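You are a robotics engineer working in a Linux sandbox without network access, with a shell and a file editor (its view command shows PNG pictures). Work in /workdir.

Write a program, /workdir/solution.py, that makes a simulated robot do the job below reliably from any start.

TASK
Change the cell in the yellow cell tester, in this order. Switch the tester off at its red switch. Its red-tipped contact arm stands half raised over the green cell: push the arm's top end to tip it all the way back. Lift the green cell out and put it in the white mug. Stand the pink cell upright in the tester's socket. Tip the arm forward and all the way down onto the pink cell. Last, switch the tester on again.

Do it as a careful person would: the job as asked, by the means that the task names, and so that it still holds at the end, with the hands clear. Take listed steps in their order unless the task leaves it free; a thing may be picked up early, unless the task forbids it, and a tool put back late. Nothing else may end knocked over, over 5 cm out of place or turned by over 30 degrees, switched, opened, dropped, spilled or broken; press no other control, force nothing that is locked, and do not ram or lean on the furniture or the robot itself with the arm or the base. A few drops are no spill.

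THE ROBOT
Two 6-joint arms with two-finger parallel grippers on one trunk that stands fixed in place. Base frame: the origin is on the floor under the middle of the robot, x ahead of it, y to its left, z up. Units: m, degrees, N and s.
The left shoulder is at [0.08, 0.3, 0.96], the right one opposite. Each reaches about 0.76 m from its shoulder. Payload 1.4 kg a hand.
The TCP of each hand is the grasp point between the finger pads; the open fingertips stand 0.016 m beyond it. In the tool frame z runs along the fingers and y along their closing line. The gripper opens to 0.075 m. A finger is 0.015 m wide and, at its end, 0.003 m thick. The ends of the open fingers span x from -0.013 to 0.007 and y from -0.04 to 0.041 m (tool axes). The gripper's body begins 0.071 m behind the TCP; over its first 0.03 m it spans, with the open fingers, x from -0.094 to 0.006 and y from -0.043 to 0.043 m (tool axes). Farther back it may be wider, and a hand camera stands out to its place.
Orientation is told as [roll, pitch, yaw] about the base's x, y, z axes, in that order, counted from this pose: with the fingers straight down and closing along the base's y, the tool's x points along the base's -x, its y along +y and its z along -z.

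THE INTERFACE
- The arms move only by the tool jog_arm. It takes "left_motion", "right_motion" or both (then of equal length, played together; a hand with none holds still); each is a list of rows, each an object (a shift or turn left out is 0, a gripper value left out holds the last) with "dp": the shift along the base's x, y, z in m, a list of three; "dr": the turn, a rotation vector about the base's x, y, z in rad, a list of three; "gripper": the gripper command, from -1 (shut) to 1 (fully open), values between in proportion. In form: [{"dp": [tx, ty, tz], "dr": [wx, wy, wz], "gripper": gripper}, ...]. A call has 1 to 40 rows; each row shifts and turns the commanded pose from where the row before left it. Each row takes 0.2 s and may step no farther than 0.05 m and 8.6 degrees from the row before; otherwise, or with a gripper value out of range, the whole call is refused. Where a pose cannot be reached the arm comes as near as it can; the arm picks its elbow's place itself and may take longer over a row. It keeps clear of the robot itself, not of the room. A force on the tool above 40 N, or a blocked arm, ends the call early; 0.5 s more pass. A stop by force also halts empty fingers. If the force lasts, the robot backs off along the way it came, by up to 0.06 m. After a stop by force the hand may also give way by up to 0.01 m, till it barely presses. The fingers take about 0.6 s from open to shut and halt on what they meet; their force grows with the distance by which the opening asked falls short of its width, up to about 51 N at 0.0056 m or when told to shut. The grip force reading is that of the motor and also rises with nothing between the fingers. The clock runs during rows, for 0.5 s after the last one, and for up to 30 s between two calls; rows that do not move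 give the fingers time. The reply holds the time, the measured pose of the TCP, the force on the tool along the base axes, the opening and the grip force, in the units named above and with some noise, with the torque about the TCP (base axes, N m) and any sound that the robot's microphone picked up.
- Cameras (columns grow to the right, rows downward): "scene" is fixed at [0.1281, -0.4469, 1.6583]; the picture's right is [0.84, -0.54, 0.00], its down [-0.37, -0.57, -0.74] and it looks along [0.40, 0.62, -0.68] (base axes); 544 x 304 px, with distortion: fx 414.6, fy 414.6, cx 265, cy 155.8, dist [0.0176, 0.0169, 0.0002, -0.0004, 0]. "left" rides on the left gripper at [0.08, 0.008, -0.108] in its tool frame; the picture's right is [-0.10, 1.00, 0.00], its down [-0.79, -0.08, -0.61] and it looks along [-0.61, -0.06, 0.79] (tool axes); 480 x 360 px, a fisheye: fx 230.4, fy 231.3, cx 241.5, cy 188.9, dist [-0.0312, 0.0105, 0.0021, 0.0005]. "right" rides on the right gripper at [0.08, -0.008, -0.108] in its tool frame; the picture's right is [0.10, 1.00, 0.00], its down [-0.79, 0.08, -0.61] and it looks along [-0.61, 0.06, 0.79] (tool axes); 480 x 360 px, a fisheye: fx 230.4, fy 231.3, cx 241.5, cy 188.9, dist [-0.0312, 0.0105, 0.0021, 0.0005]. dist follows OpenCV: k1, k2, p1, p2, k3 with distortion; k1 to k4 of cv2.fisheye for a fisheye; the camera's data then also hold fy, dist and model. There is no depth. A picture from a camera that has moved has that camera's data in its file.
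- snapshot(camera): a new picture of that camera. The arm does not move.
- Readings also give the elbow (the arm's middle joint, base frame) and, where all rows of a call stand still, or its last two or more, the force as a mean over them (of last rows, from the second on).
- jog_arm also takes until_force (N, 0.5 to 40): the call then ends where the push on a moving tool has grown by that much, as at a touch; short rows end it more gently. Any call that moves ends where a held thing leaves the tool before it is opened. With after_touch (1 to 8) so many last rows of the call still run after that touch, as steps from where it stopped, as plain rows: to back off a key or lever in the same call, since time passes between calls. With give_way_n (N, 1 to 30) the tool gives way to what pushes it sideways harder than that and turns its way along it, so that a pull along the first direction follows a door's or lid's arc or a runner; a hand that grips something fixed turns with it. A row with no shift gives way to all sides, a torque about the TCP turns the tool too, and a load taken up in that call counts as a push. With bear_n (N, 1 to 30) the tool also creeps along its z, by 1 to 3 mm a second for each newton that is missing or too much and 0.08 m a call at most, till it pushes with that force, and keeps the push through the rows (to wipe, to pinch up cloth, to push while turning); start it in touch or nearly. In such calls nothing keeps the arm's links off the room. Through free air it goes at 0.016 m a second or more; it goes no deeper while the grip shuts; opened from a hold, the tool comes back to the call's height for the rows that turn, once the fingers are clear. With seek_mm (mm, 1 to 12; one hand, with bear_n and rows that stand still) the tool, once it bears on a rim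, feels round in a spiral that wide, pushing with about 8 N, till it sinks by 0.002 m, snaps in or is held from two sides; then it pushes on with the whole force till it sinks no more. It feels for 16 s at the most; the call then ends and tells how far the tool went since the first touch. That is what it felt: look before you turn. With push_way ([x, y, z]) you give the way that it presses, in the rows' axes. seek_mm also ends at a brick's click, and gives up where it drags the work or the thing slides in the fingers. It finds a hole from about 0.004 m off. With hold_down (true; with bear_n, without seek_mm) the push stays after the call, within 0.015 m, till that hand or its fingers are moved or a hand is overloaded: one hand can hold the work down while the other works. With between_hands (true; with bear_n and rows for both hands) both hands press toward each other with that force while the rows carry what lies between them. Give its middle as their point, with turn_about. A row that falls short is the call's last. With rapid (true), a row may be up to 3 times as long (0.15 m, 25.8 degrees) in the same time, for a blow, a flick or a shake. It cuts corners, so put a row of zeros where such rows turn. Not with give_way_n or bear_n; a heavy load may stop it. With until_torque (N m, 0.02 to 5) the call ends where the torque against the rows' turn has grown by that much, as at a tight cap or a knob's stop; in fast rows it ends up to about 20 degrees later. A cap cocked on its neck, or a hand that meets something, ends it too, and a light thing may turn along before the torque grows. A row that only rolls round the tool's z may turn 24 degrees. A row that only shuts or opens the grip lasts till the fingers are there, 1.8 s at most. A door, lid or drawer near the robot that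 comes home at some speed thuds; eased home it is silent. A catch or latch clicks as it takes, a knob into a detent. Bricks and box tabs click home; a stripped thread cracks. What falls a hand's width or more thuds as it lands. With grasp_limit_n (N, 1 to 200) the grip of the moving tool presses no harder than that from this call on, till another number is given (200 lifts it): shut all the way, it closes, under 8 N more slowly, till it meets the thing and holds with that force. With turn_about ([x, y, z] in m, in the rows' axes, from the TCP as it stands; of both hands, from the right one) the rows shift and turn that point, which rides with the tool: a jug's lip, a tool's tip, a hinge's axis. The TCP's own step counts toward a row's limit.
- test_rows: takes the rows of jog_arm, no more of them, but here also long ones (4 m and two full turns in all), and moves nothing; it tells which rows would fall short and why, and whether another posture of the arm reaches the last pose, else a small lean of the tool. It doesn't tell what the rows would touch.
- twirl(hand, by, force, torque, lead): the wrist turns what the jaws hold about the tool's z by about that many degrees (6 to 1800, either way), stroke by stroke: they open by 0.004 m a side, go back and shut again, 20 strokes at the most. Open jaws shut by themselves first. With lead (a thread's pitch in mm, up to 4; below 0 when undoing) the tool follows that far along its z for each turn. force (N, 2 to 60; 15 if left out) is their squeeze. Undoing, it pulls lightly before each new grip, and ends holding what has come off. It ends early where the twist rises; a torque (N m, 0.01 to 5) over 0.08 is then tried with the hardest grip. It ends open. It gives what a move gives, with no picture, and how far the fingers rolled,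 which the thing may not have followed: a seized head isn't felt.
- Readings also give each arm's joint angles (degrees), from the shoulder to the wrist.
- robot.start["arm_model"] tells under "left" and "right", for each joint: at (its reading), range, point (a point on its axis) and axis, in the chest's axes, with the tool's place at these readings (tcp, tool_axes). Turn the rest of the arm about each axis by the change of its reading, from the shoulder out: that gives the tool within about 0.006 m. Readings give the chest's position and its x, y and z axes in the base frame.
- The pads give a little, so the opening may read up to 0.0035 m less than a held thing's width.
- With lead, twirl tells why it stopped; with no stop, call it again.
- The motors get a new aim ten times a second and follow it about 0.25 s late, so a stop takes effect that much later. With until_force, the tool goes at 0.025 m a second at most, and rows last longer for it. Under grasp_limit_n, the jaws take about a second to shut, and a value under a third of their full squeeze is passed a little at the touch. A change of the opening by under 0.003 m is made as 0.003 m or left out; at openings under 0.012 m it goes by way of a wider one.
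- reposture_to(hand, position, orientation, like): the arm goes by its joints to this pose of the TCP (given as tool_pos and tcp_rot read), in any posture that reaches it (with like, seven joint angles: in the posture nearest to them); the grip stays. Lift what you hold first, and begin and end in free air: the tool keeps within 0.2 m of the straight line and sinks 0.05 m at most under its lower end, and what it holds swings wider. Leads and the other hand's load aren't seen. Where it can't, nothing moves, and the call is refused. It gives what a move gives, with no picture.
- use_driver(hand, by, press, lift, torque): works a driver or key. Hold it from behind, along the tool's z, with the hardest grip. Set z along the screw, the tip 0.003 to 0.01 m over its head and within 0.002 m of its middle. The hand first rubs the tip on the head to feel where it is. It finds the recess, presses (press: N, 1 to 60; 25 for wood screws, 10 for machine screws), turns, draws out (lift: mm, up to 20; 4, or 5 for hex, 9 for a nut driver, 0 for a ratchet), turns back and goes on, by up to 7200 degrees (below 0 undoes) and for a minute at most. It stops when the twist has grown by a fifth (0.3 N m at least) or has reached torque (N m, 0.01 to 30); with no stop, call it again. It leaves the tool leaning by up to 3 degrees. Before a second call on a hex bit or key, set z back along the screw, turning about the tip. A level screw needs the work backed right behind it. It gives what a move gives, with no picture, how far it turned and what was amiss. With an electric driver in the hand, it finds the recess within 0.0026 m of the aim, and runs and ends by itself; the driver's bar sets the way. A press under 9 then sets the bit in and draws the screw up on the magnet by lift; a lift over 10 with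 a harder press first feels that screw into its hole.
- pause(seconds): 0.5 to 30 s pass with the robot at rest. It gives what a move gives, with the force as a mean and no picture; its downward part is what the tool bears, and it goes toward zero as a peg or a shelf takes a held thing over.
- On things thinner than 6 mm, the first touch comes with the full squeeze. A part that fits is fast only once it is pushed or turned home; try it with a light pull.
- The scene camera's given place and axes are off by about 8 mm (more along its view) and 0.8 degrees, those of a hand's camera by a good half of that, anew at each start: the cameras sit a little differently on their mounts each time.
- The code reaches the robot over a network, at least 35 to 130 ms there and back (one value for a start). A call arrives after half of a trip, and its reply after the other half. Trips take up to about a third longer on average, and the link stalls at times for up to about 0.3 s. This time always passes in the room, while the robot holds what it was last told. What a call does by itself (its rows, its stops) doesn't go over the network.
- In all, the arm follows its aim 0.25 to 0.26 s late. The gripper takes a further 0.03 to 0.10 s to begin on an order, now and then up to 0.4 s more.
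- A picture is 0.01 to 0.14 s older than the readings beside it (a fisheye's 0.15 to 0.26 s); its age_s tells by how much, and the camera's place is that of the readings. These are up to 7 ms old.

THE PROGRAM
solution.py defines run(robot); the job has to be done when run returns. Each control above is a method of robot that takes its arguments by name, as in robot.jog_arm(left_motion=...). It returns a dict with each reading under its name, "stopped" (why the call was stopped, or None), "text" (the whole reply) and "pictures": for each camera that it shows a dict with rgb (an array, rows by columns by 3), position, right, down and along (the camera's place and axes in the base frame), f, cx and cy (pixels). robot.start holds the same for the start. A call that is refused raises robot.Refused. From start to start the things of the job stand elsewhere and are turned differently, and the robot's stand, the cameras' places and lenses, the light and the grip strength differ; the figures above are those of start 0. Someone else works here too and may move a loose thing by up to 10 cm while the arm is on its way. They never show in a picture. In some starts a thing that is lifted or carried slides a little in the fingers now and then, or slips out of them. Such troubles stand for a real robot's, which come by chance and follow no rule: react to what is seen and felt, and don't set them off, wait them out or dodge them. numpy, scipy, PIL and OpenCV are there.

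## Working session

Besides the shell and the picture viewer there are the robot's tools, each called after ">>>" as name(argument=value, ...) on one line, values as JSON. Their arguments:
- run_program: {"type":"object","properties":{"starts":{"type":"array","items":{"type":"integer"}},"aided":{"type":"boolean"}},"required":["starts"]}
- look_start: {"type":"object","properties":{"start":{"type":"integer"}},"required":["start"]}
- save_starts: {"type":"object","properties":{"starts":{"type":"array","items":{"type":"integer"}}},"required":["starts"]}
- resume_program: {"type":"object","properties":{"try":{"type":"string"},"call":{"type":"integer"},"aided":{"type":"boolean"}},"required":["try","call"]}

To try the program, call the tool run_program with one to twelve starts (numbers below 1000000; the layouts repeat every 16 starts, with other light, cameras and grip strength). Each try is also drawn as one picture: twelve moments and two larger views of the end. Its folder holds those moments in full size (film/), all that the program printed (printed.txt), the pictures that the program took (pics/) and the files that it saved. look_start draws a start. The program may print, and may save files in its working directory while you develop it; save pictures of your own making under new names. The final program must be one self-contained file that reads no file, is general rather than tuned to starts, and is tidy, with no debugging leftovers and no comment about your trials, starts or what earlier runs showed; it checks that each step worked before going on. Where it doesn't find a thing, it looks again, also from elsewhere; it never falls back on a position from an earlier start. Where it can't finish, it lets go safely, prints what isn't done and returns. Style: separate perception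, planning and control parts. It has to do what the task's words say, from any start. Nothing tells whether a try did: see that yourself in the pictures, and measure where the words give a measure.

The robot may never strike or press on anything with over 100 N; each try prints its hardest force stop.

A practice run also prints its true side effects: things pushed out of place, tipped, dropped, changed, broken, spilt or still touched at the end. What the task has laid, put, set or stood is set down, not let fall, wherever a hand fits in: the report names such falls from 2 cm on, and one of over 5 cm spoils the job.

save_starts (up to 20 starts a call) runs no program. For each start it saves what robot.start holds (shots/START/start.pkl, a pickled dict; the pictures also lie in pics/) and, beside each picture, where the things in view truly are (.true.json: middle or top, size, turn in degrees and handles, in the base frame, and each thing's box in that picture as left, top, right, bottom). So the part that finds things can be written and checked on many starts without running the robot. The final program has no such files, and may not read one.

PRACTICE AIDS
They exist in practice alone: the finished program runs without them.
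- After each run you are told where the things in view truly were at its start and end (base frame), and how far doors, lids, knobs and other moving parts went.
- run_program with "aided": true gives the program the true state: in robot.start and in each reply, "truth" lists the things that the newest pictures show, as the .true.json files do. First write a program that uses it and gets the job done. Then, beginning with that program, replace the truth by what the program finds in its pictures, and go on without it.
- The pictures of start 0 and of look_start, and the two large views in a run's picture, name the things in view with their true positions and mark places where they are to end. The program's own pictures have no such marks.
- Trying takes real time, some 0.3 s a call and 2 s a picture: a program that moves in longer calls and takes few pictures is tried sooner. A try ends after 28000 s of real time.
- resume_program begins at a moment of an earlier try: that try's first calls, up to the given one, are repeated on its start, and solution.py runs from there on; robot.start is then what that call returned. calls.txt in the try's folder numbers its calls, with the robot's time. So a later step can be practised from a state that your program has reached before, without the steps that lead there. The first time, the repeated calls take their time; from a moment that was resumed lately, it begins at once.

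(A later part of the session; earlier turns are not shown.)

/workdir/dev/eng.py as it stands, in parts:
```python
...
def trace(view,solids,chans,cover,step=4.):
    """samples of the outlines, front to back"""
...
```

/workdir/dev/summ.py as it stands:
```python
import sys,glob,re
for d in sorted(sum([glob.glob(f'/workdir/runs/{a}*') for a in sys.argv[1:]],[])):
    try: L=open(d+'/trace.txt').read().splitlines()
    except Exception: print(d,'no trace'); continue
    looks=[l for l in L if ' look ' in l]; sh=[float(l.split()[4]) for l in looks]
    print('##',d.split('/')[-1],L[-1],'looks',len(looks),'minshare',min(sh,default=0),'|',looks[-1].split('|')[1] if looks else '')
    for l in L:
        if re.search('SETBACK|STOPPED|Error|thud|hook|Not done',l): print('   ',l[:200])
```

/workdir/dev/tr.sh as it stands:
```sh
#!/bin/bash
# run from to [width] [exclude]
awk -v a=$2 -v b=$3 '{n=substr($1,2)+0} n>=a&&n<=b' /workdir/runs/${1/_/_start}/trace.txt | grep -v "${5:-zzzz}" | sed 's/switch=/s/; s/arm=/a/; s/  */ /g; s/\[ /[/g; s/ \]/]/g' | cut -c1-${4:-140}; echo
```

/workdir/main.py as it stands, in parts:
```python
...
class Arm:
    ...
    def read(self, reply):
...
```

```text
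truly, at the start (base frame, m): cell tester power switch middle [0.556, 0.011, 0.914], turned to 44.0 degrees (shut 0.0, open 44.0); cell tester contact arm middle [0.644, -0.03, 1.004], turned to 44.9 degrees (shut 0.0, open 100.0); lithium cell middle [0.63, -0.03, 0.943], turned 0.0 degrees; blank mug middle [0.615, -0.178, 0.907], turned 0.0 degrees; lithium cell middle [0.545, 0.233, 0.893], turned 170.0 degrees; cell tester socket top [0.63, -0.03, 0.91], turned -90.0 degrees; memory stick middle [0.556, -0.249, 0.864], turned -80.0 degrees; memory stick middle [0.537, -0.185, 0.864], turned -74.0 degrees; lithium cell middle [0.55, 0.16, 0.893], turned 0.0 degrees; brass nozzle middle [0.54, -0.5, 0.869], turned 0.0 degrees; unprogrammed circuit board middle [0.56, 0.48, 0.866], turned -83.0 degrees; cell charger power switch middle [0.687, 0.244, 0.905], turned to -0.0 degrees (shut 0.0, open 44.0); programming jig start button middle [0.679, 0.41, 0.9], slid to -0.0 (shut 0.0, open 0.004); pasted circuit board middle [0.56, 0.58, 0.866], turned -90.0 degrees; ball bearing middle [0.54, -0.6, 0.865], turned 0.0 degrees; cell tester middle [0.607, -0.03, 0.918], turned -90.0 degrees
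truly, at the end (base frame, m): cell tester power switch middle [0.557, 0.012, 0.914], turned to 44.0 degrees (shut 0.0, open 44.0); cell tester contact arm middle [0.636, -0.03, 0.982], turned to 0.3 degrees (shut 0.0, open 100.0); lithium cell middle [0.612, -0.16, 0.897], turned 0.0 degrees; blank mug middle [0.615, -0.178, 0.907], turned 0.0 degrees; lithium cell middle [0.632, -0.031, 0.943], turned 148.0 degrees; cell tester socket top [0.631, -0.03, 0.91], turned -91.0 degrees; lithium cell middle [0.55, 0.16, 0.893], turned 0.0 degrees; memory stick middle [0.537, -0.185, 0.864], turned -74.0 degrees; memory stick middle [0.556, -0.249, 0.864], turned -80.0 degrees; file dock start button middle [0.674, -0.284, 0.9], slid to -0.0 (shut 0.0, open 0.004); cell charger power switch middle [0.687, 0.244, 0.905], turned to -0.0 degrees (shut 0.0, open 44.0); cell tester middle [0.608, -0.03, 0.918], turned -91.0 degrees; brass nozzle middle [0.54, -0.5, 0.869], turned 0.0 degrees; unprogrammed circuit board middle [0.56, 0.48, 0.866], turned -83.0 degrees; programming jig start button middle [0.679, 0.41, 0.9], slid to -0.0 (shut 0.0, open 0.004); cell charger middle [0.757, 0.2, 0.918], turned -90.0 degrees
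truly, parts that move: cell tester power switch turns from 0 (shut) to 44 (open) degrees: 44 at the start, -0 to 44 on the way, 44 at the end; cell tester contact arm turns from 0 (shut) to 100 (open) degrees: 44.9 at the start, 0.1 to 100 on the way, 0.3 at the end; cell charger power switch turns from 0 (shut) to 44 (open) degrees: -0 at the start, -0 to -0 on the way, -0 at the end; programming jig start button slides from 0 (shut) to 4 (open) mm: -0 at the start, -0 to -0 on the way, -0 at the end; cell charger left contact arm turns from 0 (shut) to 100 (open) degrees: 100 at the start, 100 to 100 on the way, 100 at the end; file dock start button slides from 0 (shut) to 4 (open) mm: -0 at the start, -0 to -0 on the way, -0 at the end; electronics bench second drawer slides from 0 (shut) to 340 (open) mm: 0 at the start, 0 to 0 on the way, 0 at the end; cell charger right contact arm turns from 0 (shut) to 100 (open) degrees: 100 at the start, 100 to 100 on the way, 100 at the end

start 55047: the program ran to its end; ended at 305 s after 154 calls; force stops 0; side effects: none; picture: runs/025_start55047/film.png
truly, at the start (base frame, m): cell tester power switch middle [0.556, 0.061, 0.914], turned to 44.0 degrees (shut 0.0, open 44.0); cell tester contact arm middle [0.644, 0.02, 1.004], turned to 44.9 degrees (shut 0.0, open 100.0); lithium cell middle [0.63, 0.02, 0.943], turned 0.0 degrees; blank mug middle [0.615, -0.128, 0.907], turned 0.0 degrees; lithium cell middle [0.578, 0.143, 0.893], turned 174.0 degrees; cell tester socket top [0.63, 0.02, 0.91], turned -90.0 degrees; lithium cell middle [0.55, 0.21, 0.893], turned 0.0 degrees; memory stick middle [0.556, -0.199, 0.864], turned -80.0 degrees; brass nozzle middle [0.54, -0.45, 0.869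], turned 0.0 degrees; memory stick middle [0.537, -0.135, 0.864], turned -74.0 degrees; unprogrammed circuit board middle [0.56, 0.53, 0.866], turned -83.0 degrees; file dock start button middle [0.674, -0.234, 0.9], slid to -0.0 (shut 0.0, open 0.004); cell charger power switch middle [0.687, 0.294, 0.905], turned to -0.0 degrees (shut 0.0, open 44.0); ball bearing middle [0.54, -0.55, 0.865], turned 0.0 degrees; programming jig start button middle [0.679, 0.46, 0.9], slid to -0.0 (shut 0.0, open 0.004); cell tester middle [0.607, 0.02, 0.918], turned -90.0 degrees
truly, at the end (base frame, m): cell tester power switch middle [0.557, 0.061, 0.914], turned to 44.0 degrees (shut 0.0, open 44.0); cell tester contact arm middle [0.636, 0.02, 0.982], turned to 0.3 degrees (shut 0.0, open 100.0); blank mug middle [0.615, -0.128, 0.907], turned 0.0 degrees; lithium cell middle [0.632, 0.019, 0.943], turned 154.0 degrees; cell tester socket top [0.631, 0.02, 0.91], turned -90.0 degrees; lithium cell middle [0.55, 0.21, 0.893], turned 0.0 degrees; memory stick middle [0.556, -0.199, 0.864], turned -80.0 degrees; memory stick middle [0.537, -0.135, 0.864], turned -74.0 degrees; file dock start button middle [0.674, -0.234, 0.9], slid to -0.0 (shut 0.0, open 0.004); cell charger power switch middle [0.687, 0.294, 0.905], turned to -0.0 degrees (shut 0.0, open 44.0); brass nozzle middle [0.54, -0.45, 0.869], turned 0.0 degrees; cell tester middle [0.608, 0.02, 0.918], turned -90.0 degrees; programming jig start button middle [0.679, 0.46, 0.9], slid to -0.0 (shut 0.0, open 0.004); unprogrammed circuit board middle [0.56, 0.53, 0.866], turned -83.0 degrees; cell charger middle [0.757, 0.25, 0.918], turned -90.0 degrees; ball bearing middle [0.54, -0.55, 0.865], turned 0.0 degrees
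truly, parts that move: cell tester power switch turns from 0 (shut) to 44 (open) degrees: 44 at the start, 0 to 44 on the way, 44 at the end; cell tester contact arm turns from 0 (shut) to 100 (open) degrees: 44.9 at the start, 0.1 to 100 on the way, 0.3 at the end; file dock start button slides from 0 (shut) to 4 (open) mm: -0 at the start, -0 to -0 on the way, -0 at the end; cell charger power switch turns from 0 (shut) to 44 (open) degrees: -0 at the start, -0 to -0 on the way, -0 at the end; programming jig start button slides from 0 (shut) to 4 (open) mm: -0 at the start, -0 to -0 on the way, -0 at the end; electronics bench second drawer slides from 0 (shut) to 340 (open) mm: 0 at the start, 0 to 0 on the way, 0 at the end; cell charger right contact arm turns from 0 (shut) to 100 (open) degrees: 100 at the start, 100 to 100 on the way, 100 at the end; cell charger left contact arm turns from 0 (shut) to 100 (open) degrees: 100 at the start, 100 to 100 on the way, 100 at the end

start 56048: the program ran to its end; ended at 287 s after 150 calls; force stops 0; side effects: none; picture: runs/025_start56048/film.png
truly, at the start (base frame, m): cell tester power switch middle [0.556, 0.011, 0.914], turned to 44.0 degrees (shut 0.0, open 44.0); cell tester contact arm middle [0.644, -0.03, 1.004], turned to 44.9 degrees (shut 0.0, open 100.0); lithium cell middle [0.63, -0.03, 0.943], turned 0.0 degrees; blank mug middle [0.615, -0.178, 0.907], turned 0.0 degrees; lithium cell middle [0.504, 0.202, 0.893], turned -34.0 degrees; cell tester socket top [0.63, -0.03, 0.91], turned -90.0 degrees; memory stick middle [0.556, -0.249, 0.864], turned -80.0 degrees; memory stick middle [0.537, -0.185, 0.864], turned -74.0 degrees; lithium cell middle [0.55, 0.16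, 0.893], turned 0.0 degrees; brass nozzle middle [0.54, -0.5, 0.869], turned 0.0 degrees; unprogrammed circuit board middle [0.56, 0.48, 0.866], turned -83.0 degrees; file dock start button middle [0.674, -0.284, 0.9], slid to -0.0 (shut 0.0, open 0.004); cell charger power switch middle [0.687, 0.244, 0.905], turned to -0.0 degrees (shut 0.0, open 44.0); programming jig start button middle [0.679, 0.41, 0.9], slid to -0.0 (shut 0.0, open 0.004); pasted circuit board middle [0.56, 0.58, 0.866], turned -90.0 degrees; ball bearing middle [0.54, -0.6, 0.865], turned 0.0 degrees
truly, at the end (base frame, m): cell tester power switch middle [0.556, 0.011, 0.914], turned to 44.0 degrees (shut 0.0, open 44.0); cell tester contact arm middle [0.635, -0.03, 0.982], turned to 0.3 degrees (shut 0.0, open 100.0); lithium cell middle [0.624, -0.156, 0.896], turned 4.0 degrees; blank mug middle [0.615, -0.178, 0.907], turned 0.0 degrees; lithium cell middle [0.632, -0.03, 0.943], turned -51.0 degrees; cell tester socket top [0.631, -0.03, 0.91], turned -90.0 degrees; lithium cell middle [0.55, 0.16, 0.893], turned 0.0 degrees; memory stick middle [0.556, -0.249, 0.864], turned -80.0 degrees; memory stick middle [0.537, -0.185, 0.864], turned -74.0 degrees; file dock start button middle [0.674, -0.284, 0.9], slid to -0.0 (shut 0.0, open 0.004); cell charger power switch middle [0.687, 0.244, 0.905], turned to -0.0 degrees (shut 0.0, open 44.0); unprogrammed circuit board middle [0.56, 0.48, 0.866], turned -83.0 degrees; cell tester middle [0.608, -0.03, 0.918], turned -90.0 degrees; programming jig start button middle [0.679, 0.41, 0.9], slid to -0.0 (shut 0.0, open 0.004); brass nozzle middle [0.54, -0.5, 0.869], turned 0.0 degrees; cell charger middle [0.757, 0.2, 0.918], turned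 -90.0 degrees
truly, parts that move: cell tester power switch turns from 0 (shut) to 44 (open) degrees: 44 at the start, -0 to 44 on the way, 44 at the end; cell tester contact arm turns from 0 (shut) to 100 (open) degrees: 44.9 at the start, 0.1 to 100 on the way, 0.3 at the end; file dock start button slides from 0 (shut) to 4 (open) mm: -0 at the start, -0 to -0 on the way, -0 at the end; cell charger power switch turns from 0 (shut) to 44 (open) degrees: -0 at the start, -0 to -0 on the way, -0 at the end; programming jig start button slides from 0 (shut) to 4 (open) mm: -0 at the start, -0 to -0 on the way, -0 at the end; electronics bench second drawer slides from 0 (shut) to 340 (open) mm: 0 at the start, 0 to 0 on the way, 0 at the end; cell charger right contact arm turns from 0 (shut) to 100 (open) degrees: 100 at the start, 100 to 100 on the way, 100 at the end; cell charger left contact arm turns from 0 (shut) to 100 (open) degrees: 100 at the start, 100 to 100 on the way, 100 at the end

start 57049: the program ran to its end; ended at 319 s after 169 calls; force stops 0; side effects: none; picture: runs/025_start57049/film.png
truly, at the start (base frame, m): cell tester power switch middle [0.556, 0.061, 0.914], turned to 44.0 degrees (shut 0.0, open 44.0); cell tester contact arm middle [0.644, 0.02, 1.004], turned to 44.9 degrees (shut 0.0, open 100.0); lithium cell middle [0.63, 0.02, 0.943], turned 0.0 degrees; blank mug middle [0.615, -0.128, 0.907], turned 0.0 degrees; lithium cell middle [0.493, 0.153, 0.893], turned 8.0 degrees; cell tester socket top [0.63, 0.02, 0.91], turned -90.0 degrees; lithium cell middle [0.55, 0.21, 0.893], turned 0.0 degrees; memory stick middle [0.556, -0.199, 0.864], turned -80.0 degrees; brass nozzle middle [0.54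, -0.45, 0.869], turned 0.0 degrees; memory stick middle [0.537, -0.135, 0.864], turned -74.0 degrees; file dock start button middle [0.674, -0.234, 0.9], slid to -0.0 (shut 0.0, open 0.004); unprogrammed circuit board middle [0.56, 0.53, 0.866], turned -83.0 degrees; ball bearing middle [0.54, -0.55, 0.865], turned 0.0 degrees; cell charger power switch middle [0.687, 0.294, 0.905], turned to -0.0 degrees (shut 0.0, open 44.0); programming jig start button middle [0.679, 0.46, 0.9], slid to -0.0 (shut 0.0, open 0.004); cell tester middle [0.607, 0.02, 0.918], turned -90.0 degrees
truly, at the end (base frame, m): cell tester power switch middle [0.557, 0.062, 0.914], turned to 44.0 degrees (shut 0.0, open 44.0); cell tester contact arm middle [0.636, 0.02, 0.982], turned to 0.3 degrees (shut 0.0, open 100.0); blank mug middle [0.615, -0.128, 0.907], turned -1.0 degrees; lithium cell middle [0.632, 0.02, 0.943], turned 1.0 degrees; cell tester socket top [0.631, 0.02, 0.91], turned -90.0 degrees; lithium cell middle [0.55, 0.21, 0.893], turned 0.0 degrees; memory stick middle [0.556, -0.199, 0.864], turned -80.0 degrees; memory stick middle [0.537, -0.135, 0.864], turned -74.0 degrees; file dock start button middle [0.674, -0.234, 0.9], slid to -0.0 (shut 0.0, open 0.004); brass nozzle middle [0.54, -0.45, 0.869], turned 0.0 degrees; cell charger power switch middle [0.687, 0.294, 0.905], turned to -0.0 degrees (shut 0.0, open 44.0); cell tester middle [0.608, 0.02, 0.918], turned -90.0 degrees; programming jig start button middle [0.679, 0.46, 0.9], slid to -0.0 (shut 0.0, open 0.004); unprogrammed circuit board middle [0.56, 0.53, 0.866], turned -83.0 degrees; cell charger middle [0.757, 0.25, 0.918], turned -90.0 degrees; ball bearing middle [0.54, -0.55, 0.865], turned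 0.0 degrees
truly, parts that move: cell tester power switch turns from 0 (shut) to 44 (open) degrees: 44 at the start, -0 to 44 on the way, 44 at the end; cell tester contact arm turns from 0 (shut) to 100 (open) degrees: 44.9 at the start, 0.1 to 100 on the way, 0.3 at the end; file dock start button slides from 0 (shut) to 4 (open) mm: -0 at the start, -0 to -0 on the way, -0 at the end; cell charger power switch turns from 0 (shut) to 44 (open) degrees: -0 at the start, -0 to -0 on the way, -0 at the end; programming jig start button slides from 0 (shut) to 4 (open) mm: -0 at the start, -0 to -0 on the way, -0 at the end; electronics bench second drawer slides from 0 (shut) to 340 (open) mm: 0 at the start, 0 to 0 on the way, 0 at the end; cell charger right contact arm turns from 0 (shut) to 100 (open) degrees: 100 at the start, 100 to 100 on the way, 100 at the end; cell charger left contact arm turns from 0 (shut) to 100 (open) degrees: 100 at the start, 100 to 100 on the way, 100 at the end

start 58050: the program ran to its end; ended at 309 s after 164 calls; force stops 0; side effects: none; picture: runs/025_start58050/film.png
truly, at the start (base frame, m): cell tester power switch middle [0.556, 0.011, 0.914], turned to 44.0 degrees (shut 0.0, open 44.0); cell tester contact arm middle [0.644, -0.03, 1.004], turned to 44.9 degrees (shut 0.0, open 100.0); lithium cell middle [0.63, -0.03, 0.943], turned 0.0 degrees; blank mug middle [0.615, -0.178, 0.907], turned 0.0 degrees; lithium cell middle [0.507, 0.056, 0.893], turned -45.0 degrees; cell tester socket top [0.63, -0.03, 0.91], turned -90.0 degrees; memory stick middle [0.556, -0.249, 0.864], turned -80.0 degrees; memory stick middle [0.537, -0.185, 0.864], turned -74.0 degrees; lithium cell middle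 [0.55, 0.16, 0.893], turned 0.0 degrees; unprogrammed circuit board middle [0.56, 0.48, 0.866], turned -83.0 degrees; brass nozzle middle [0.54, -0.5, 0.869], turned 0.0 degrees; file dock start button middle [0.674, -0.284, 0.9], slid to -0.0 (shut 0.0, open 0.004); cell charger power switch middle [0.687, 0.244, 0.905], turned to -0.0 degrees (shut 0.0, open 44.0); programming jig start button middle [0.679, 0.41, 0.9], slid to -0.0 (shut 0.0, open 0.004); pasted circuit board middle [0.56, 0.58, 0.866], turned -90.0 degrees; ball bearing middle [0.54, -0.6, 0.865], turned 0.0 degrees
truly, at the end (base frame, m): cell tester power switch middle [0.557, 0.011, 0.914], turned to 44.0 degrees (shut 0.0, open 44.0); cell tester contact arm middle [0.635, -0.03, 0.982], turned to 0.3 degrees (shut 0.0, open 100.0); lithium cell middle [0.625, -0.157, 0.897], turned 8.0 degrees; blank mug middle [0.615, -0.178, 0.907], turned -1.0 degrees; lithium cell middle [0.629, -0.03, 0.943], turned -52.0 degrees; cell tester socket top [0.631, -0.03, 0.91], turned -90.0 degrees; lithium cell middle [0.55, 0.16, 0.893], turned 0.0 degrees; memory stick middle [0.556, -0.249, 0.864], turned -80.0 degrees; memory stick middle [0.537, -0.185, 0.864], turned -74.0 degrees; file dock start button middle [0.674, -0.284, 0.9], slid to -0.0 (shut 0.0, open 0.004); cell charger power switch middle [0.687, 0.244, 0.905], turned to -0.0 degrees (shut 0.0, open 44.0); unprogrammed circuit board middle [0.56, 0.48, 0.866], turned -83.0 degrees; programming jig start button middle [0.679, 0.41, 0.9], slid to -0.0 (shut 0.0, open 0.004); brass nozzle middle [0.54, -0.5, 0.869], turned 0.0 degrees; cell tester middle [0.608, -0.03, 0.918], turned -90.0 degrees; cell charger middle [0.757, 0.2,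 0.918], turned -90.0 degrees
truly, parts that move: cell tester power switch turns from 0 (shut) to 44 (open) degrees: 44 at the start, 0 to 44 on the way, 44 at the end; cell tester contact arm turns from 0 (shut) to 100 (open) degrees: 44.9 at the start, 0.3 to 100 on the way, 0.3 at the end; file dock start button slides from 0 (shut) to 4 (open) mm: -0 at the start, -0 to -0 on the way, -0 at the end; cell charger power switch turns from 0 (shut) to 44 (open) degrees: -0 at the start, -0 to -0 on the way, -0 at the end; programming jig start button slides from 0 (shut) to 4 (open) mm: -0 at the start, -0 to -0 on the way, -0 at the end; electronics bench second drawer slides from 0 (shut) to 340 (open) mm: 0 at the start, 0 to 0 on the way, 0 at the end; cell charger right contact arm turns from 0 (shut) to 100 (open) degrees: 100 at the start, 100 to 100 on the way, 100 at the end; cell charger left contact arm turns from 0 (shut) to 100 (open) degrees: 100 at the start, 100 to 100 on the way, 100 at the end

start 59051: the program ran to its end; ended at 310 s after 155 calls; force stops 0; side effects: none; picture: runs/025_start59051/film.png
truly, at the start (base frame, m): cell tester power switch middle [0.556, 0.011, 0.914], turned to 44.0 degrees (shut 0.0, open 44.0); cell tester contact arm middle [0.644, -0.03, 1.004], turned to 44.9 degrees (shut 0.0, open 100.0); lithium cell middle [0.63, -0.03, 0.943], turned 0.0 degrees; blank mug middle [0.615, -0.178, 0.907], turned 0.0 degrees; lithium cell middle [0.55, 0.223, 0.893], turned -79.0 degrees; cell tester socket top [0.63, -0.03, 0.91], turned -90.0 degrees; memory stick middle [0.556, -0.249, 0.864], turned -80.0 degrees; memory stick middle [0.537, -0.185, 0.864], turned -74.0 degrees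; lithium cell middle [0.55, 0.16, 0.893], turned 0.0 degrees; unprogrammed circuit board middle [0.56, 0.48, 0.866], turned -83.0 degrees; brass nozzle middle [0.54, -0.5, 0.869], turned 0.0 degrees; cell charger power switch middle [0.687, 0.244, 0.905], turned to -0.0 degrees (shut 0.0, open 44.0); programming jig start button middle [0.679, 0.41, 0.9], slid to -0.0 (shut 0.0, open 0.004); pasted circuit board middle [0.56, 0.58, 0.866], turned -90.0 degrees; ball bearing middle [0.54, -0.6, 0.865], turned 0.0 degrees; cell tester middle [0.607, -0.03, 0.918], turned -90.0 degrees
truly, at the end (base frame, m): cell tester power switch middle [0.556, 0.011, 0.914], turned to 44.0 degrees (shut 0.0, open 44.0); cell tester contact arm middle [0.635, -0.03, 0.982], turned to 0.3 degrees (shut 0.0, open 100.0); lithium cell middle [0.624, -0.156, 0.896], turned 0.0 degrees; blank mug middle [0.614, -0.178, 0.907], turned 0.0 degrees; lithium cell middle [0.631, -0.029, 0.943], turned -100.0 degrees; cell tester socket top [0.63, -0.03, 0.91], turned -90.0 degrees; lithium cell middle [0.55, 0.16, 0.893], turned 0.0 degrees; memory stick middle [0.537, -0.185, 0.864], turned -74.0 degrees; memory stick middle [0.556, -0.249, 0.864], turned -80.0 degrees; cell charger power switch middle [0.687, 0.244, 0.905], turned to -0.0 degrees (shut 0.0, open 44.0); file dock start button middle [0.674, -0.284, 0.9], slid to -0.0 (shut 0.0, open 0.004); unprogrammed circuit board middle [0.56, 0.48, 0.866], turned -83.0 degrees; programming jig start button middle [0.679, 0.41, 0.9], slid to -0.0 (shut 0.0, open 0.004); cell tester middle [0.607, -0.03, 0.918], turned -90.0 degrees; brass nozzle middle [0.54, -0.5, 0.869], turned 0.0 degrees; cell charger middle [0.757, 0.2, 0.918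], turned -90.0 degrees
truly, parts that move: cell tester power switch turns from 0 (shut) to 44 (open) degrees: 44 at the start, -0 to 44 on the way, 44 at the end; cell tester contact arm turns from 0 (shut) to 100 (open) degrees: 44.9 at the start, 0.1 to 100 on the way, 0.3 at the end; cell charger power switch turns from 0 (shut) to 44 (open) degrees: -0 at the start, -0 to -0 on the way, -0 at the end; programming jig start button slides from 0 (shut) to 4 (open) mm: -0 at the start, -0 to -0 on the way, -0 at the end; cell charger left contact arm turns from 0 (shut) to 100 (open) degrees: 100 at the start, 100 to 100 on the way, 100 at the end; file dock start button slides from 0 (shut) to 4 (open) mm: -0 at the start, -0 to -0 on the way, -0 at the end; electronics bench second drawer slides from 0 (shut) to 340 (open) mm: 0 at the start, 0 to 0 on the way, 0 at the end; cell charger right contact arm turns from 0 (shut) to 100 (open) degrees: 100 at the start, 100 to 100 on the way, 100 at the end

start 60052: the program ran to its end; ended at 310 s after 154 calls; force stops 0; side effects: none; picture: runs/025_start60052/film.png
truly, at the start (base frame, m): cell tester power switch middle [0.556, 0.011, 0.914], turned to 44.0 degrees (shut 0.0, open 44.0); cell tester contact arm middle [0.644, -0.03, 1.004], turned to 44.9 degrees (shut 0.0, open 100.0); lithium cell middle [0.63, -0.03, 0.943], turned 0.0 degrees; blank mug middle [0.615, -0.178, 0.907], turned 0.0 degrees; lithium cell middle [0.512, 0.211, 0.893], turned 141.0 degrees; cell tester socket top [0.63, -0.03, 0.91], turned -90.0 degrees; memory stick middle [0.556, -0.249, 0.864], turned -80.0 degrees; memory stick middle [0.537, -0.185, 0.864], turned -74.0 degrees; lithium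 cell middle [0.55, 0.16, 0.893], turned 0.0 degrees; brass nozzle middle [0.54, -0.5, 0.869], turned 0.0 degrees; unprogrammed circuit board middle [0.56, 0.48, 0.866], turned -83.0 degrees; cell charger power switch middle [0.687, 0.244, 0.905], turned to -0.0 degrees (shut 0.0, open 44.0); programming jig start button middle [0.679, 0.41, 0.9], slid to -0.0 (shut 0.0, open 0.004); pasted circuit board middle [0.56, 0.58, 0.866], turned -90.0 degrees; ball bearing middle [0.54, -0.6, 0.865], turned 0.0 degrees; cell tester middle [0.607, -0.03, 0.918], turned -90.0 degrees
truly, at the end (base frame, m): cell tester power switch middle [0.556, 0.011, 0.914], turned to 44.0 degrees (shut 0.0, open 44.0); cell tester contact arm middle [0.635, -0.03, 0.982], turned to 0.3 degrees (shut 0.0, open 100.0); lithium cell middle [0.616, -0.16, 0.897], turned 5.0 degrees; blank mug middle [0.615, -0.178, 0.907], turned 0.0 degrees; lithium cell middle [0.631, -0.03, 0.943], turned 123.0 degrees; cell tester socket top [0.63, -0.03, 0.91], turned -90.0 degrees; lithium cell middle [0.55, 0.16, 0.893], turned 0.0 degrees; memory stick middle [0.537, -0.185, 0.864], turned -74.0 degrees; memory stick middle [0.556, -0.249, 0.864], turned -80.0 degrees; cell charger power switch middle [0.687, 0.244, 0.905], turned to -0.0 degrees (shut 0.0, open 44.0); file dock start button middle [0.674, -0.284, 0.9], slid to -0.0 (shut 0.0, open 0.004); unprogrammed circuit board middle [0.56, 0.48, 0.866], turned -83.0 degrees; programming jig start button middle [0.679, 0.41, 0.9], slid to -0.0 (shut 0.0, open 0.004); cell tester middle [0.607, -0.03, 0.918], turned -90.0 degrees; brass nozzle middle [0.54, -0.5, 0.869], turned 0.0 degrees; cell charger middle [0.757, 0.2, 0.918], turned -90.0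 degrees
truly, parts that move: cell tester power switch turns from 0 (shut) to 44 (open) degrees: 44 at the start, 0 to 44 on the way, 44 at the end; cell tester contact arm turns from 0 (shut) to 100 (open) degrees: 44.9 at the start, 0.1 to 100 on the way, 0.3 at the end; cell charger power switch turns from 0 (shut) to 44 (open) degrees: -0 at the start, -0 to -0 on the way, -0 at the end; programming jig start button slides from 0 (shut) to 4 (open) mm: -0 at the start, -0 to -0 on the way, -0 at the end; cell charger left contact arm turns from 0 (shut) to 100 (open) degrees: 100 at the start, 100 to 100 on the way, 100 at the end; file dock start button slides from 0 (shut) to 4 (open) mm: -0 at the start, -0 to -0 on the way, -0 at the end; electronics bench second drawer slides from 0 (shut) to 340 (open) mm: 0 at the start, 0 to 0 on the way, 0 at the end; cell charger right contact arm turns from 0 (shut) to 100 (open) degrees: 100 at the start, 100 to 100 on the way, 100 at the end

start 61053: the program ran to its end; ended at 301 s after 160 calls; force stops 0; side effects: none; picture: runs/025_start61053/film.png
truly, at the start (base frame, m): cell tester power switch middle [0.556, 0.011, 0.914], turned to 44.0 degrees (shut 0.0, open 44.0); cell tester contact arm middle [0.644, -0.03, 1.004], turned to 44.9 degrees (shut 0.0, open 100.0); lithium cell middle [0.63, -0.03, 0.943], turned 0.0 degrees; blank mug middle [0.615, -0.178, 0.907], turned 0.0 degrees; lithium cell middle [0.571, 0.25, 0.893], turned -165.0 degrees; cell tester socket top [0.63, -0.03, 0.91], turned -90.0 degrees; memory stick middle [0.556, -0.249, 0.864], turned -80.0 degrees; memory stick middle [0.537, -0.185, 0.864], turned -74.0 degrees; lithium cell middle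 [0.55, 0.16, 0.893], turned 0.0 degrees; brass nozzle middle [0.54, -0.5, 0.869], turned 0.0 degrees; unprogrammed circuit board middle [0.56, 0.48, 0.866], turned -83.0 degrees; file dock start button middle [0.674, -0.284, 0.9], slid to -0.0 (shut 0.0, open 0.004); cell charger power switch middle [0.687, 0.244, 0.905], turned to -0.0 degrees (shut 0.0, open 44.0); programming jig start button middle [0.679, 0.41, 0.9], slid to -0.0 (shut 0.0, open 0.004); pasted circuit board middle [0.56, 0.58, 0.866], turned -90.0 degrees; ball bearing middle [0.54, -0.6, 0.865], turned 0.0 degrees
truly, at the end (base frame, m): cell tester power switch middle [0.557, 0.011, 0.914], turned to 44.0 degrees (shut 0.0, open 44.0); cell tester contact arm middle [0.635, -0.03, 0.982], turned to 0.3 degrees (shut 0.0, open 100.0); lithium cell middle [0.624, -0.157, 0.896], turned -4.0 degrees; blank mug middle [0.615, -0.178, 0.907], turned 0.0 degrees; lithium cell middle [0.632, -0.032, 0.943], turned 171.0 degrees; cell tester socket top [0.631, -0.03, 0.91], turned -90.0 degrees; lithium cell middle [0.55, 0.16, 0.893], turned 0.0 degrees; memory stick middle [0.556, -0.249, 0.864], turned -80.0 degrees; memory stick middle [0.537, -0.185, 0.864], turned -74.0 degrees; file dock start button middle [0.674, -0.284, 0.9], slid to -0.0 (shut 0.0, open 0.004); cell charger power switch middle [0.687, 0.244, 0.905], turned to -0.0 degrees (shut 0.0, open 44.0); unprogrammed circuit board middle [0.56, 0.48, 0.866], turned -83.0 degrees; programming jig start button middle [0.679, 0.41, 0.9], slid to -0.0 (shut 0.0, open 0.004); brass nozzle middle [0.54, -0.5, 0.869], turned 0.0 degrees; cell tester middle [0.608, -0.03, 0.918], turned -90.0 degrees; cell charger middle [0.757, 0.2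, 0.918], turned -90.0 degrees
truly, parts that move: cell tester power switch turns from 0 (shut) to 44 (open) degrees: 44 at the start, -0 to 44 on the way, 44 at the end; cell tester contact arm turns from 0 (shut) to 100 (open) degrees: 44.9 at the start, 0.1 to 100 on the way, 0.3 at the end; file dock start button slides from 0 (shut) to 4 (open) mm: -0 at the start, -0 to -0 on the way, -0 at the end; cell charger power switch turns from 0 (shut) to 44 (open) degrees: -0 at the start, -0 to -0 on the way, -0 at the end; programming jig start button slides from 0 (shut) to 4 (open) mm: -0 at the start, -0 to -0 on the way, -0 at the end; electronics bench second drawer slides from 0 (shut) to 340 (open) mm: 0 at the start, 0 to 0 on the way, 0 at the end; cell charger right contact arm turns from 0 (shut) to 100 (open) degrees: 100 at the start, 100 to 100 on the way, 100 at the end; cell charger left contact arm turns from 0 (shut) to 100 (open) degrees: 100 at the start, 100 to 100 on the way, 100 at the end

start 62054: the program ran to its end; ended at 291 s after 147 calls; force stops 0; side effects: none; picture: runs/025_start62054/film.png
truly, at the start (base frame, m): cell tester power switch middle [0.556, 0.011, 0.914], turned to 44.0 degrees (shut 0.0, open 44.0); cell tester contact arm middle [0.644, -0.03, 1.004], turned to 44.9 degrees (shut 0.0, open 100.0); lithium cell middle [0.63, -0.03, 0.943], turned 0.0 degrees; blank mug middle [0.615, -0.178, 0.907], turned 0.0 degrees; lithium cell middle [0.488, 0.051, 0.893], turned 90.0 degrees; cell tester socket top [0.63, -0.03, 0.91], turned -90.0 degrees; memory stick middle [0.556, -0.249, 0.864], turned -80.0 degrees; memory stick middle [0.537, -0.185, 0.864], turned -74.0 degrees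; lithium cell middle [0.55, 0.16, 0.893], turned 0.0 degrees; unprogrammed circuit board middle [0.56, 0.48, 0.866], turned -83.0 degrees; brass nozzle middle [0.54, -0.5, 0.869], turned 0.0 degrees; file dock start button middle [0.674, -0.284, 0.9], slid to -0.0 (shut 0.0, open 0.004); cell charger power switch middle [0.687, 0.244, 0.905], turned to -0.0 degrees (shut 0.0, open 44.0); programming jig start button middle [0.679, 0.41, 0.9], slid to -0.0 (shut 0.0, open 0.004); pasted circuit board middle [0.56, 0.58, 0.866], turned -90.0 degrees; ball bearing middle [0.54, -0.6, 0.865], turned 0.0 degrees
truly, at the end (base frame, m): cell tester power switch middle [0.557, 0.012, 0.914], turned to 44.0 degrees (shut 0.0, open 44.0); cell tester contact arm middle [0.636, -0.03, 0.982], turned to 0.3 degrees (shut 0.0, open 100.0); blank mug middle [0.615, -0.178, 0.907], turned 0.0 degrees; lithium cell middle [0.632, -0.029, 0.943], turned 76.0 degrees; cell tester socket top [0.631, -0.03, 0.91], turned -90.0 degrees; lithium cell middle [0.55, 0.16, 0.893], turned 0.0 degrees; memory stick middle [0.556, -0.249, 0.864], turned -80.0 degrees; memory stick middle [0.537, -0.185, 0.864], turned -74.0 degrees; file dock start button middle [0.674, -0.284, 0.9], slid to -0.0 (shut 0.0, open 0.004); cell charger power switch middle [0.687, 0.244, 0.905], turned to -0.0 degrees (shut 0.0, open 44.0); unprogrammed circuit board middle [0.56, 0.48, 0.866], turned -83.0 degrees; programming jig start button middle [0.679, 0.41, 0.9], slid to -0.0 (shut 0.0, open 0.004); cell tester middle [0.608, -0.03, 0.918], turned -90.0 degrees; brass nozzle middle [0.54, -0.5, 0.869], turned 0.0 degrees; cell charger middle [0.757, 0.2, 0.918], turned -90.0 degrees; cell charger left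 contact arm middle [0.828, 0.245, 1.014], turned to 100.0 degrees (shut 0.0, open 100.0)
truly, parts that move: cell tester power switch turns from 0 (shut) to 44 (open) degrees: 44 at the start, -0 to 44 on the way, 44 at the end; cell tester contact arm turns from 0 (shut) to 100 (open) degrees: 44.9 at the start, 0.2 to 100 on the way, 0.3 at the end; file dock start button slides from 0 (shut) to 4 (open) mm: -0 at the start, -0 to -0 on the way, -0 at the end; cell charger power switch turns from 0 (shut) to 44 (open) degrees: -0 at the start, -0 to -0 on the way, -0 at the end; programming jig start button slides from 0 (shut) to 4 (open) mm: -0 at the start, -0 to -0 on the way, -0 at the end; electronics bench second drawer slides from 0 (shut) to 340 (open) mm: 0 at the start, 0 to 0 on the way, 0 at the end; cell charger right contact arm turns from 0 (shut) to 100 (open) degrees: 100 at the start, 100 to 100 on the way, 100 at the end; cell charger left contact arm turns from 0 (shut) to 100 (open) degrees: 100 at the start, 100 to 100 on the way, 100 at the end
```

```bash
cd /workdir && cp -r src dev/src_025 && python3 dev/summ.py 025_ | cut -c1-200; for d in runs/025_*; do echo $d $(grep -h -E "release|inmug" $d/trace.txt | cut -d' ' -f2- | tr '\n' ';'); done; cat runs/025_*/printed.txt | head; cat > dev/t48.py <<'E'
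import sys,glob,re,numpy as np
# end errors of travels: gap + next look's jump
E=[]
for d in sorted(sum([glob.glob(f'/workdir/runs/{a}*') for a in sys.argv[1:]],[])):
    L=open(d+'/trace.txt').read().splitlines(); step=''
    for i,l in enumerate(L):
        if '=====' in l: step=l.split('===== ')[1][:22]
        if ' travel ' in l:
            v=[np.array(x.split(),float) for x in re.findall(r'\[([^\]]*)\]',l)[1:3]]
            nx=L[i+1]
            if ' look '+l.split()[2] in nx:
                j=np.array(re.findall(r'\[([^\]]*)\]',nx)[1].split(),float)
                E.append((np.linalg.norm(j-v[1]),d[-10:],l.split()[0],step,v[0].round(),(j-v[1]).round()))
E.sort(key=lambda e:-e[0]); print(len(E),np.percentile([e[0] for e in E],[50,90,99]))
for e in E[:12]: print(*e[1:])
E
python3 dev/t48.py 025_ 024_
```

```text
## 025_start44036 [148] end 18:56:47 801 s real 27 cpu looks 47 minshare 0.0 |  
## 025_start52044 [144] end 18:55:27 841 s real 23 cpu looks 47 minshare 0.0 |  
## 025_start53045 [147] end 18:55:37 843 s real 26 cpu looks 48 minshare 0.7 |  
## 025_start54046 [168] end 18:57:20 843 s real 27 cpu looks 51 minshare 0.72 |  
## 025_start55047 [154] end 18:55:49 855 s real 26 cpu looks 50 minshare 0.78 |  
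## 025_start56048 [150] end 18:56:43 803 s real 22 cpu looks 50 minshare 0.0 |  
## 025_start57049 [169] end 18:56:45 912 s real 26 cpu looks 55 minshare 0.73 |  
    [82] SETBACK the pink cell is not seen in the hand
## 025_start58050 [164] end 18:55:22 937 s real 24 cpu looks 50 minshare 0.0 |  
## 025_start59051 [155] end 18:55:36 950 s real 27 cpu looks 49 minshare 0.0 |  
    [68] SETBACK the pink cell is not where it was
## 025_start60052 [154] end 18:55:34 950 s real 25 cpu looks 49 minshare 0.87 |  
## 025_start61053 [160] end 18:55:11 925 s real 24 cpu looks 50 minshare 0.73 |  
## 025_start62054 [147] end 18:56:34 794 s real 21 cpu looks 49 minshare 0.0 |  
runs/025_start44036 release green lowest 22.8 depth 10.7;inmug True 8846 0.032;release pink lowest 50.5 depth 20.4;
runs/025_start52044 release green lowest 13.0 depth 11.0;inmug True 9077 0.127;release pink lowest 50.4 depth 20.1;
runs/025_start53045 release green lowest 16.7 depth 11.8;inmug True 9199 0.125;release pink lowest 50.6 depth 20.4;
runs/025_start54046 release green lowest 15.8 depth 9.7;inmug True 8851 0.031;release pink lowest 50.6 depth 16.8;
runs/025_start55047 release green lowest 23.4 depth 11.5;inmug True 9016 0.112;release pink lowest 50.6 depth 20.6;
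runs/025_start56048 release green lowest 17.7 depth 11.5;inmug True 8711 0.121;release pink lowest 50.5 depth 18.6;
runs/025_start57049 release green lowest 16.4 depth 9.7;inmug True 8615 0.122;release pink lowest 50.3 depth 18.8;
runs/025_start58050 release green lowest 19.6 depth 11.7;inmug True 8819 0.12;release pink lowest 50.6 depth 18.4;
runs/025_start59051 release green lowest 13.5 depth 11.6;inmug True 8986 0.131;release pink lowest 50.5 depth 20.5;
runs/025_start60052 release green lowest 23.0 depth 12.5;inmug True 9537 0.026;release pink lowest 50.6 depth 20.3;
runs/025_start61053 release green lowest 13.6 depth 9.9;inmug True 8896 0.124;release pink lowest 50.3 depth 22.1;
runs/025_start62054 release green lowest 12.2 depth 7.5;inmug True 8899 0.106;release pink lowest 50.4 depth 19.2;
256 [ 4.75288966  9.70461726 17.97250677]
start44036 [46] put the green cell in  [ -43. -128.  177.] [ -4.   3. -29.]
start53045 [126] switch the tester on [-164.   60.   82.] [  9.   9. -15.]
start60052 [105] lower the contact arm  [-27.   0. 197.] [-16.   6.   8.]
start44036 [101] lower the contact arm  [-27.   0. 197.] [-14.  10.   4.]
start50042 [38] put the green cell in  [-63. -25. 122.] [  3.  -5. -16.]
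start60052 [26] tip the contact arm ba [-96. -17. 172.] [-16.   2.   1.]
start44036 [109] lower the contact arm  [-28.   0. 197.] [-14.   6.   2.]
start53045 [9] switch the tester off [-118.   56.  131.] [ 8. 10. -9.]
24_start10 [37] put the green cell in  [-68. -13. 116.] [  9.  -2. -11.]
start44036 [23] tip the contact arm ba [-96. -17. 172.] [-14.   3.   3.]
start59051 [136] switch the tester on [-164.   60.   82.] [  7.   4. -11.]
start44036 [21] tip the contact arm ba [-96. -17. 172.] [-13.   4.   3.]
```

View /workdir/runs/025_start57049/film.png

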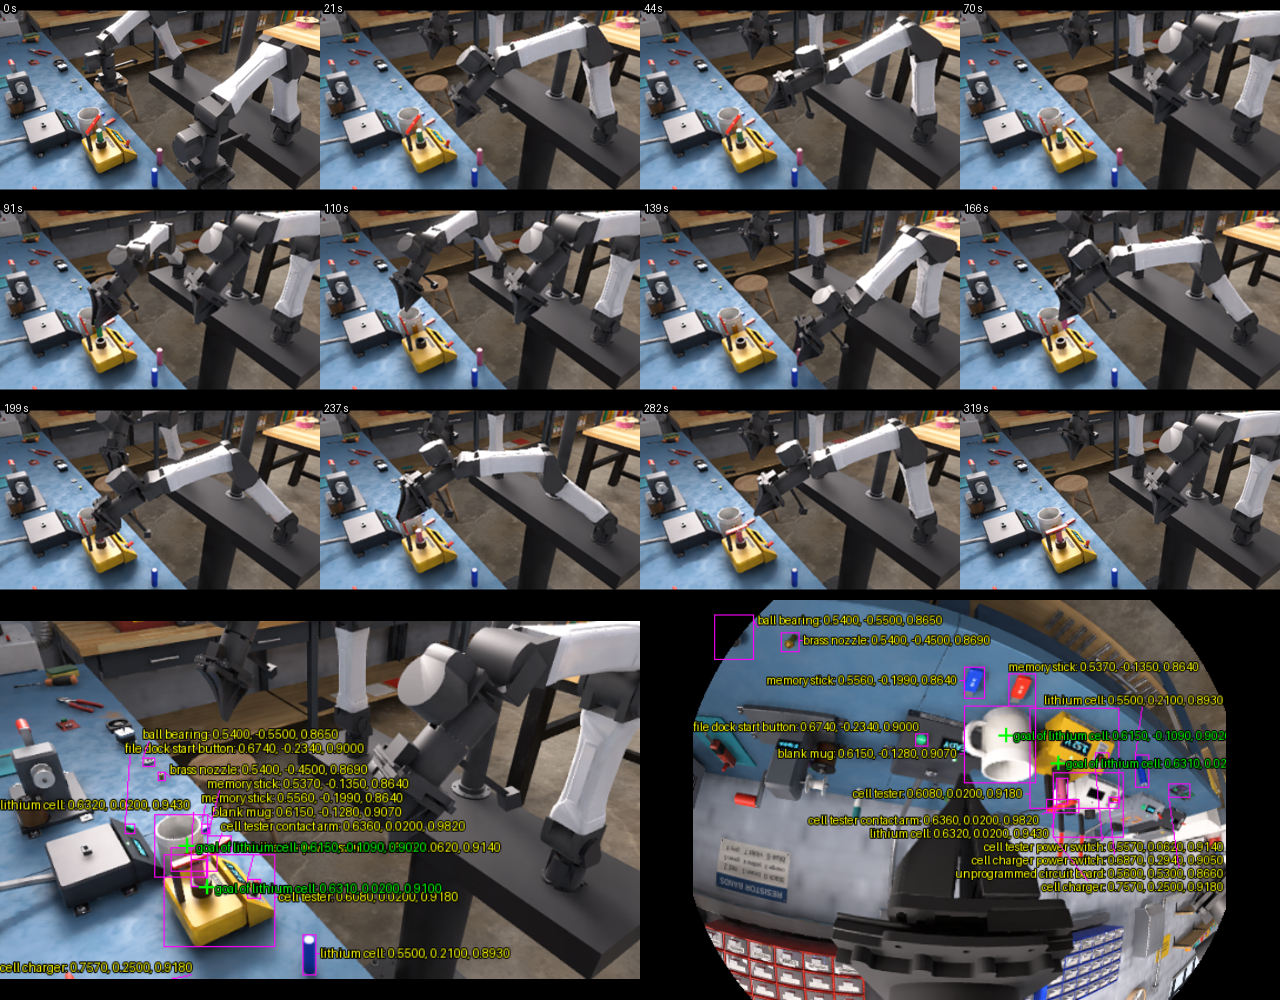

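```bash
cd /workdir && dev/tr.sh 025_57049 70 100 150; dev/tr.sh 025_59051 62 84 150
```

```text
[70] grip l 0 0.0169
[71] slide l [-140.3 133.2 77.6] h-18 p55 gap [2.4 -0.8 3.4] 1.0 F[-0.2 0.9 -2.9]
[71] settle 0 gap [2.4 -0.8 3.4] 1.0 F[-0.2 0.9 -2.9]
[72] look l 118 0.81 [2.7 -0.7 -0.8] 0.6 | 
[72] cell pink [-141.9 133.7 27.7] tilt [1.3 -0.7] moved [-1.4 -0. 0.2]
[73] travel l [-29.2 -0. 169.8] h-26 p56 gap [1.6 -0.9 5.7] 1.0 F[6.1 -2.1 0.8]
[74] look l 248 0.95 [0.3 -2.1 -2.9] 0.8 | 
[75] slide l [0.8 -0. 144.8] h-26 p56 gap [0.9 -0.6 -1.] 0.3 F[-7.5 3.6 -2.8]
[76] travel r [-111. -97.1 210.9] h45 p45 gap [0.7 -2.6 2.2] 0.2 F[-4.5 -1.1 -2.5]
[77] look r 212 0.96 [0.2 -2. 0.5] 0.2 | 
[78] look l 218 0.92 [0.4 -0.3 0.5] 0.1 | 
[79] look r 210 0.96 [0.1 -0.3 0.1] 0.1 | 
[79] cell pink [-0.2 -0.1 100.4] tilt [0.2 0.1] moved [0.3 -0.2 -0.]
[80] slide l [0.4 0.4 128.8] h-26 p56 gap [0.8 0.2 2.9] 0.3 F[5.4 -2.4 0.]
[81] look l 286 0.95 [-0.7 -0.2 -0.1] 0.2 | 
[82] look r 205 0.96 [-0.1 0.2 0.2] 0.0 | 
[82] cell pink None
[82] SETBACK the pink cell is not seen in the hand
[83] slide l [-21.1 -0. 165.8] h-26 p56 gap [-0.6 -0.9 2.1] 0.4 F[4.4 -0.8 -1.4]
[84] travel l [-191.9 227.7 217.6] h-18 p38 gap [-0.1 -0.1 -1.2] 0.3 F[0.3 -1.3 0.7]
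[85] slide r [-131.3 -96.6 249.5] h45 p45 gap [-0.2 -0.8 3.8] 0.6 F[1.6 -0.6 -3.]
[86] travel r [-187.9 -273.5 214.7] h20 p36 gap [-0.6 0.3 -1.2] 0.7 F[1. 0.2 0.9]
[86] grip r 0 0.0
[87] search (135, 0.85, '[-0.2 -3.3 -3.4]')
[88] search (128, 0.89, '[1.5 -2.6 -1.1]')
[88] measure contact 100.0
[88] find blue [-80.2 190.1 -0.1] 26 0.93
[88] find blue [-80.3 189.8 0.3] 18 1.00
[88] find mug None
[88] find mug [-14. -128.8 -0.7] 54 0.95
[88] survey {'blue': '[-80.2 190.1 -0.1]', 'mug': '[-14. -128.8 -0.7]'} 28 | 
[88] ===== stand the pink cell in the socket
[89] look l 136 0.86 [0.5 -0.2 -0.3] 0.0 | 
[89] cell pink [-205.7 237.7 178.9] tilt [17.5 -8.6] moved [-1.2 0.9 0.5]
[90] travel l [-29.3 -0. 169.9] h-26 p57 gap [0. -0.4 -0.5] 0.1 F[-4.6 2.8 -1.2]
[91] look l 230 0.95 [-0.1 -2. -2.6] 0.3 | 
[92] slide l [0.7 -0. 144.9] h-26 p57 gap [0.8 -1.1 0.7] 0.2 F[-7.6 3. -2.5]
[93] travel r [-111.3 -96.8 210.9] h44 p45 gap [0.8 -0.4 0.5] 0.2 F[-5.6 -1.9 -2.7]
[94] look r 216 0.97 [1.1 -3.1 -1.1] 0.2 | 
[95] look l 217 0.91 [0.4 -0.5 -0.] 0.2 | 
[96] look r 216 0.97 [0.2 -0.4 -0.3] 0.1 | 
[96] cell pink [0.4 -0.2 98.3] tilt [-0.9 0.5] moved [0.9 -0.7 0.1]
[97] slide l [0.6 0.3 128.8] h-26 p56 gap [-1. -0.8 -0.7] 0.5 F[-0. 0.7 2.]
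[98] look l 263 0.94 [-0.5 -0. -0.] 0.1 | 
[99] look r 209 0.97 [-0. 0.2 0.1] 0.0 | 
[99] cell pink [0.9 0.9 83.7] tilt [-0.5 -0.1] moved [-0. 0.1 -0.]

[62] search (117, 0.84, '[0.2 -1.5 -1.8]')
[63] search (148, 0.91, '[-1. 2.2 0.9]')
[63] measure contact 99.7
[63] find blue [-79.2 190.6 0.1] 25 0.93
[63] find blue [-79.8 192.3 0.1] 19 0.95
[63] find mug None
[63] find mug [-14.5 -128.8 -0.4] 57 0.93
[63] find pink [-79.6 253.9 0.4] 25 0.89
[63] find pink [-78.9 258.3 -0.3] 17 0.94
[63] survey {'blue': '[-79.2 190.6 0.1]', 'pink': '[-79.6 253.9 0.4]', 'mug': '[-14.5 -128.8 -0.4]'} 27 | 
[63] ===== stand the pink cell in the socket
[64] grip l 0.046 0.0465
[65] travel l [-136.3 262.8 86.6] h-9 p55 gap [-2. -0.2 -0.2] 0.4 F[-0.9 -0.3 1.2]
[66] look l 133 0.85 [3.8 -0.1 -6.2] 1.2 | 
[66] find pink [-79.2 255.5 1.1] 47 0.87
[67] slide l [-79.2 255.5 47.1] h-9 p55 gap [0.5 -0.8 -1.1] 0.2 F[-3. -1.1 0.5]
[68] look l 142 0.88 [1. -0.5 -0.8] 0.3 | 
[68] find pink None
[68] SETBACK the pink cell is not where it was
[69] slide l [-78.8 255.8 117.4] h-9 p55 gap [0.4 -0.2 -0.3] 0.2 F[-1.6 0.7 -2.6]
[70] travel l [-188.8 283.6 209.5] h-18 p34 gap [2.3 -0.5 -1.2] 0.3 F[-0.2 -1.1 -2.5]
[71] grip l 0 0.0
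[71] grip r 0 0.0
[72] search (116, 0.83, '[4. 1.5 -5.7]')
[73] search (147, 0.91, '[1.7 0.4 -1.5]')
[73] measure contact 99.8
[73] find blue [-79.9 190.3 0.1] 24 0.89
[73] find blue [-79.9 191.3 0.4] 19 0.95
[73] find mug None
[73] find mug [-15.3 -129.4 0.1] 59 0.97
[73] find pink [-80.1 253.4 0.6] 26 0.93
[73] find pink [-78.7 256.7 0.] 18 0.97
[73] survey {'blue': '[-79.9 190.3 0.1]', 'mug': '[-15.3 -129.4 0.1]', 'pink': '[-80.1 253.4 0.6]'} 27 | 
[73] ===== stand the pink cell in the socket
[74] grip l 0.046 0.0456
[75] travel l [-140. 262.8 81.6] h-9 p60 gap [1.2 -0.1 2.5] 0.4 F[-0.6 1. 1.2]
[76] look l 134 0.87 [5.1 1.6 -6.2] 1.1 | 
[76] find pink [-82.6 255.3 -0.1] 45 0.83
[77] slide l [-82.6 255.3 45.9] h-9 p60 gap [-1.6 0.8 -1.9] 0.4 F[-1.5 -0. 0.9]
[78] look l 145 0.91 [0.9 -0.6 -1.5] 0.2 | 
[78] find pink [-80.8 255.4 2.3] 81 0.99
[79] grip l 0 0.017
[80] slide l [-79.8 254.5 76.5] h-9 p60 gap [1.4 -0.2 6.7] 0.9 F[0. -0.3 -2.9]
[81] settle 1 gap [0.7 -0.1 1.3] 0.1 F[2.1 0.3 -1.2]
[82] look l 156 0.95 [0.2 -1. -1.5] 0.2 | 
[82] cell pink [-83.4 253.9 29.2] tilt [1.7 0.2] moved [-3.2 0.9 1.5]
[84] travel l [-28.6 -1.1 168.5] h-30 p62 gap [1.4 -0.1 6.9] 1.3 F[6.6 -4.2 1.5]
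```

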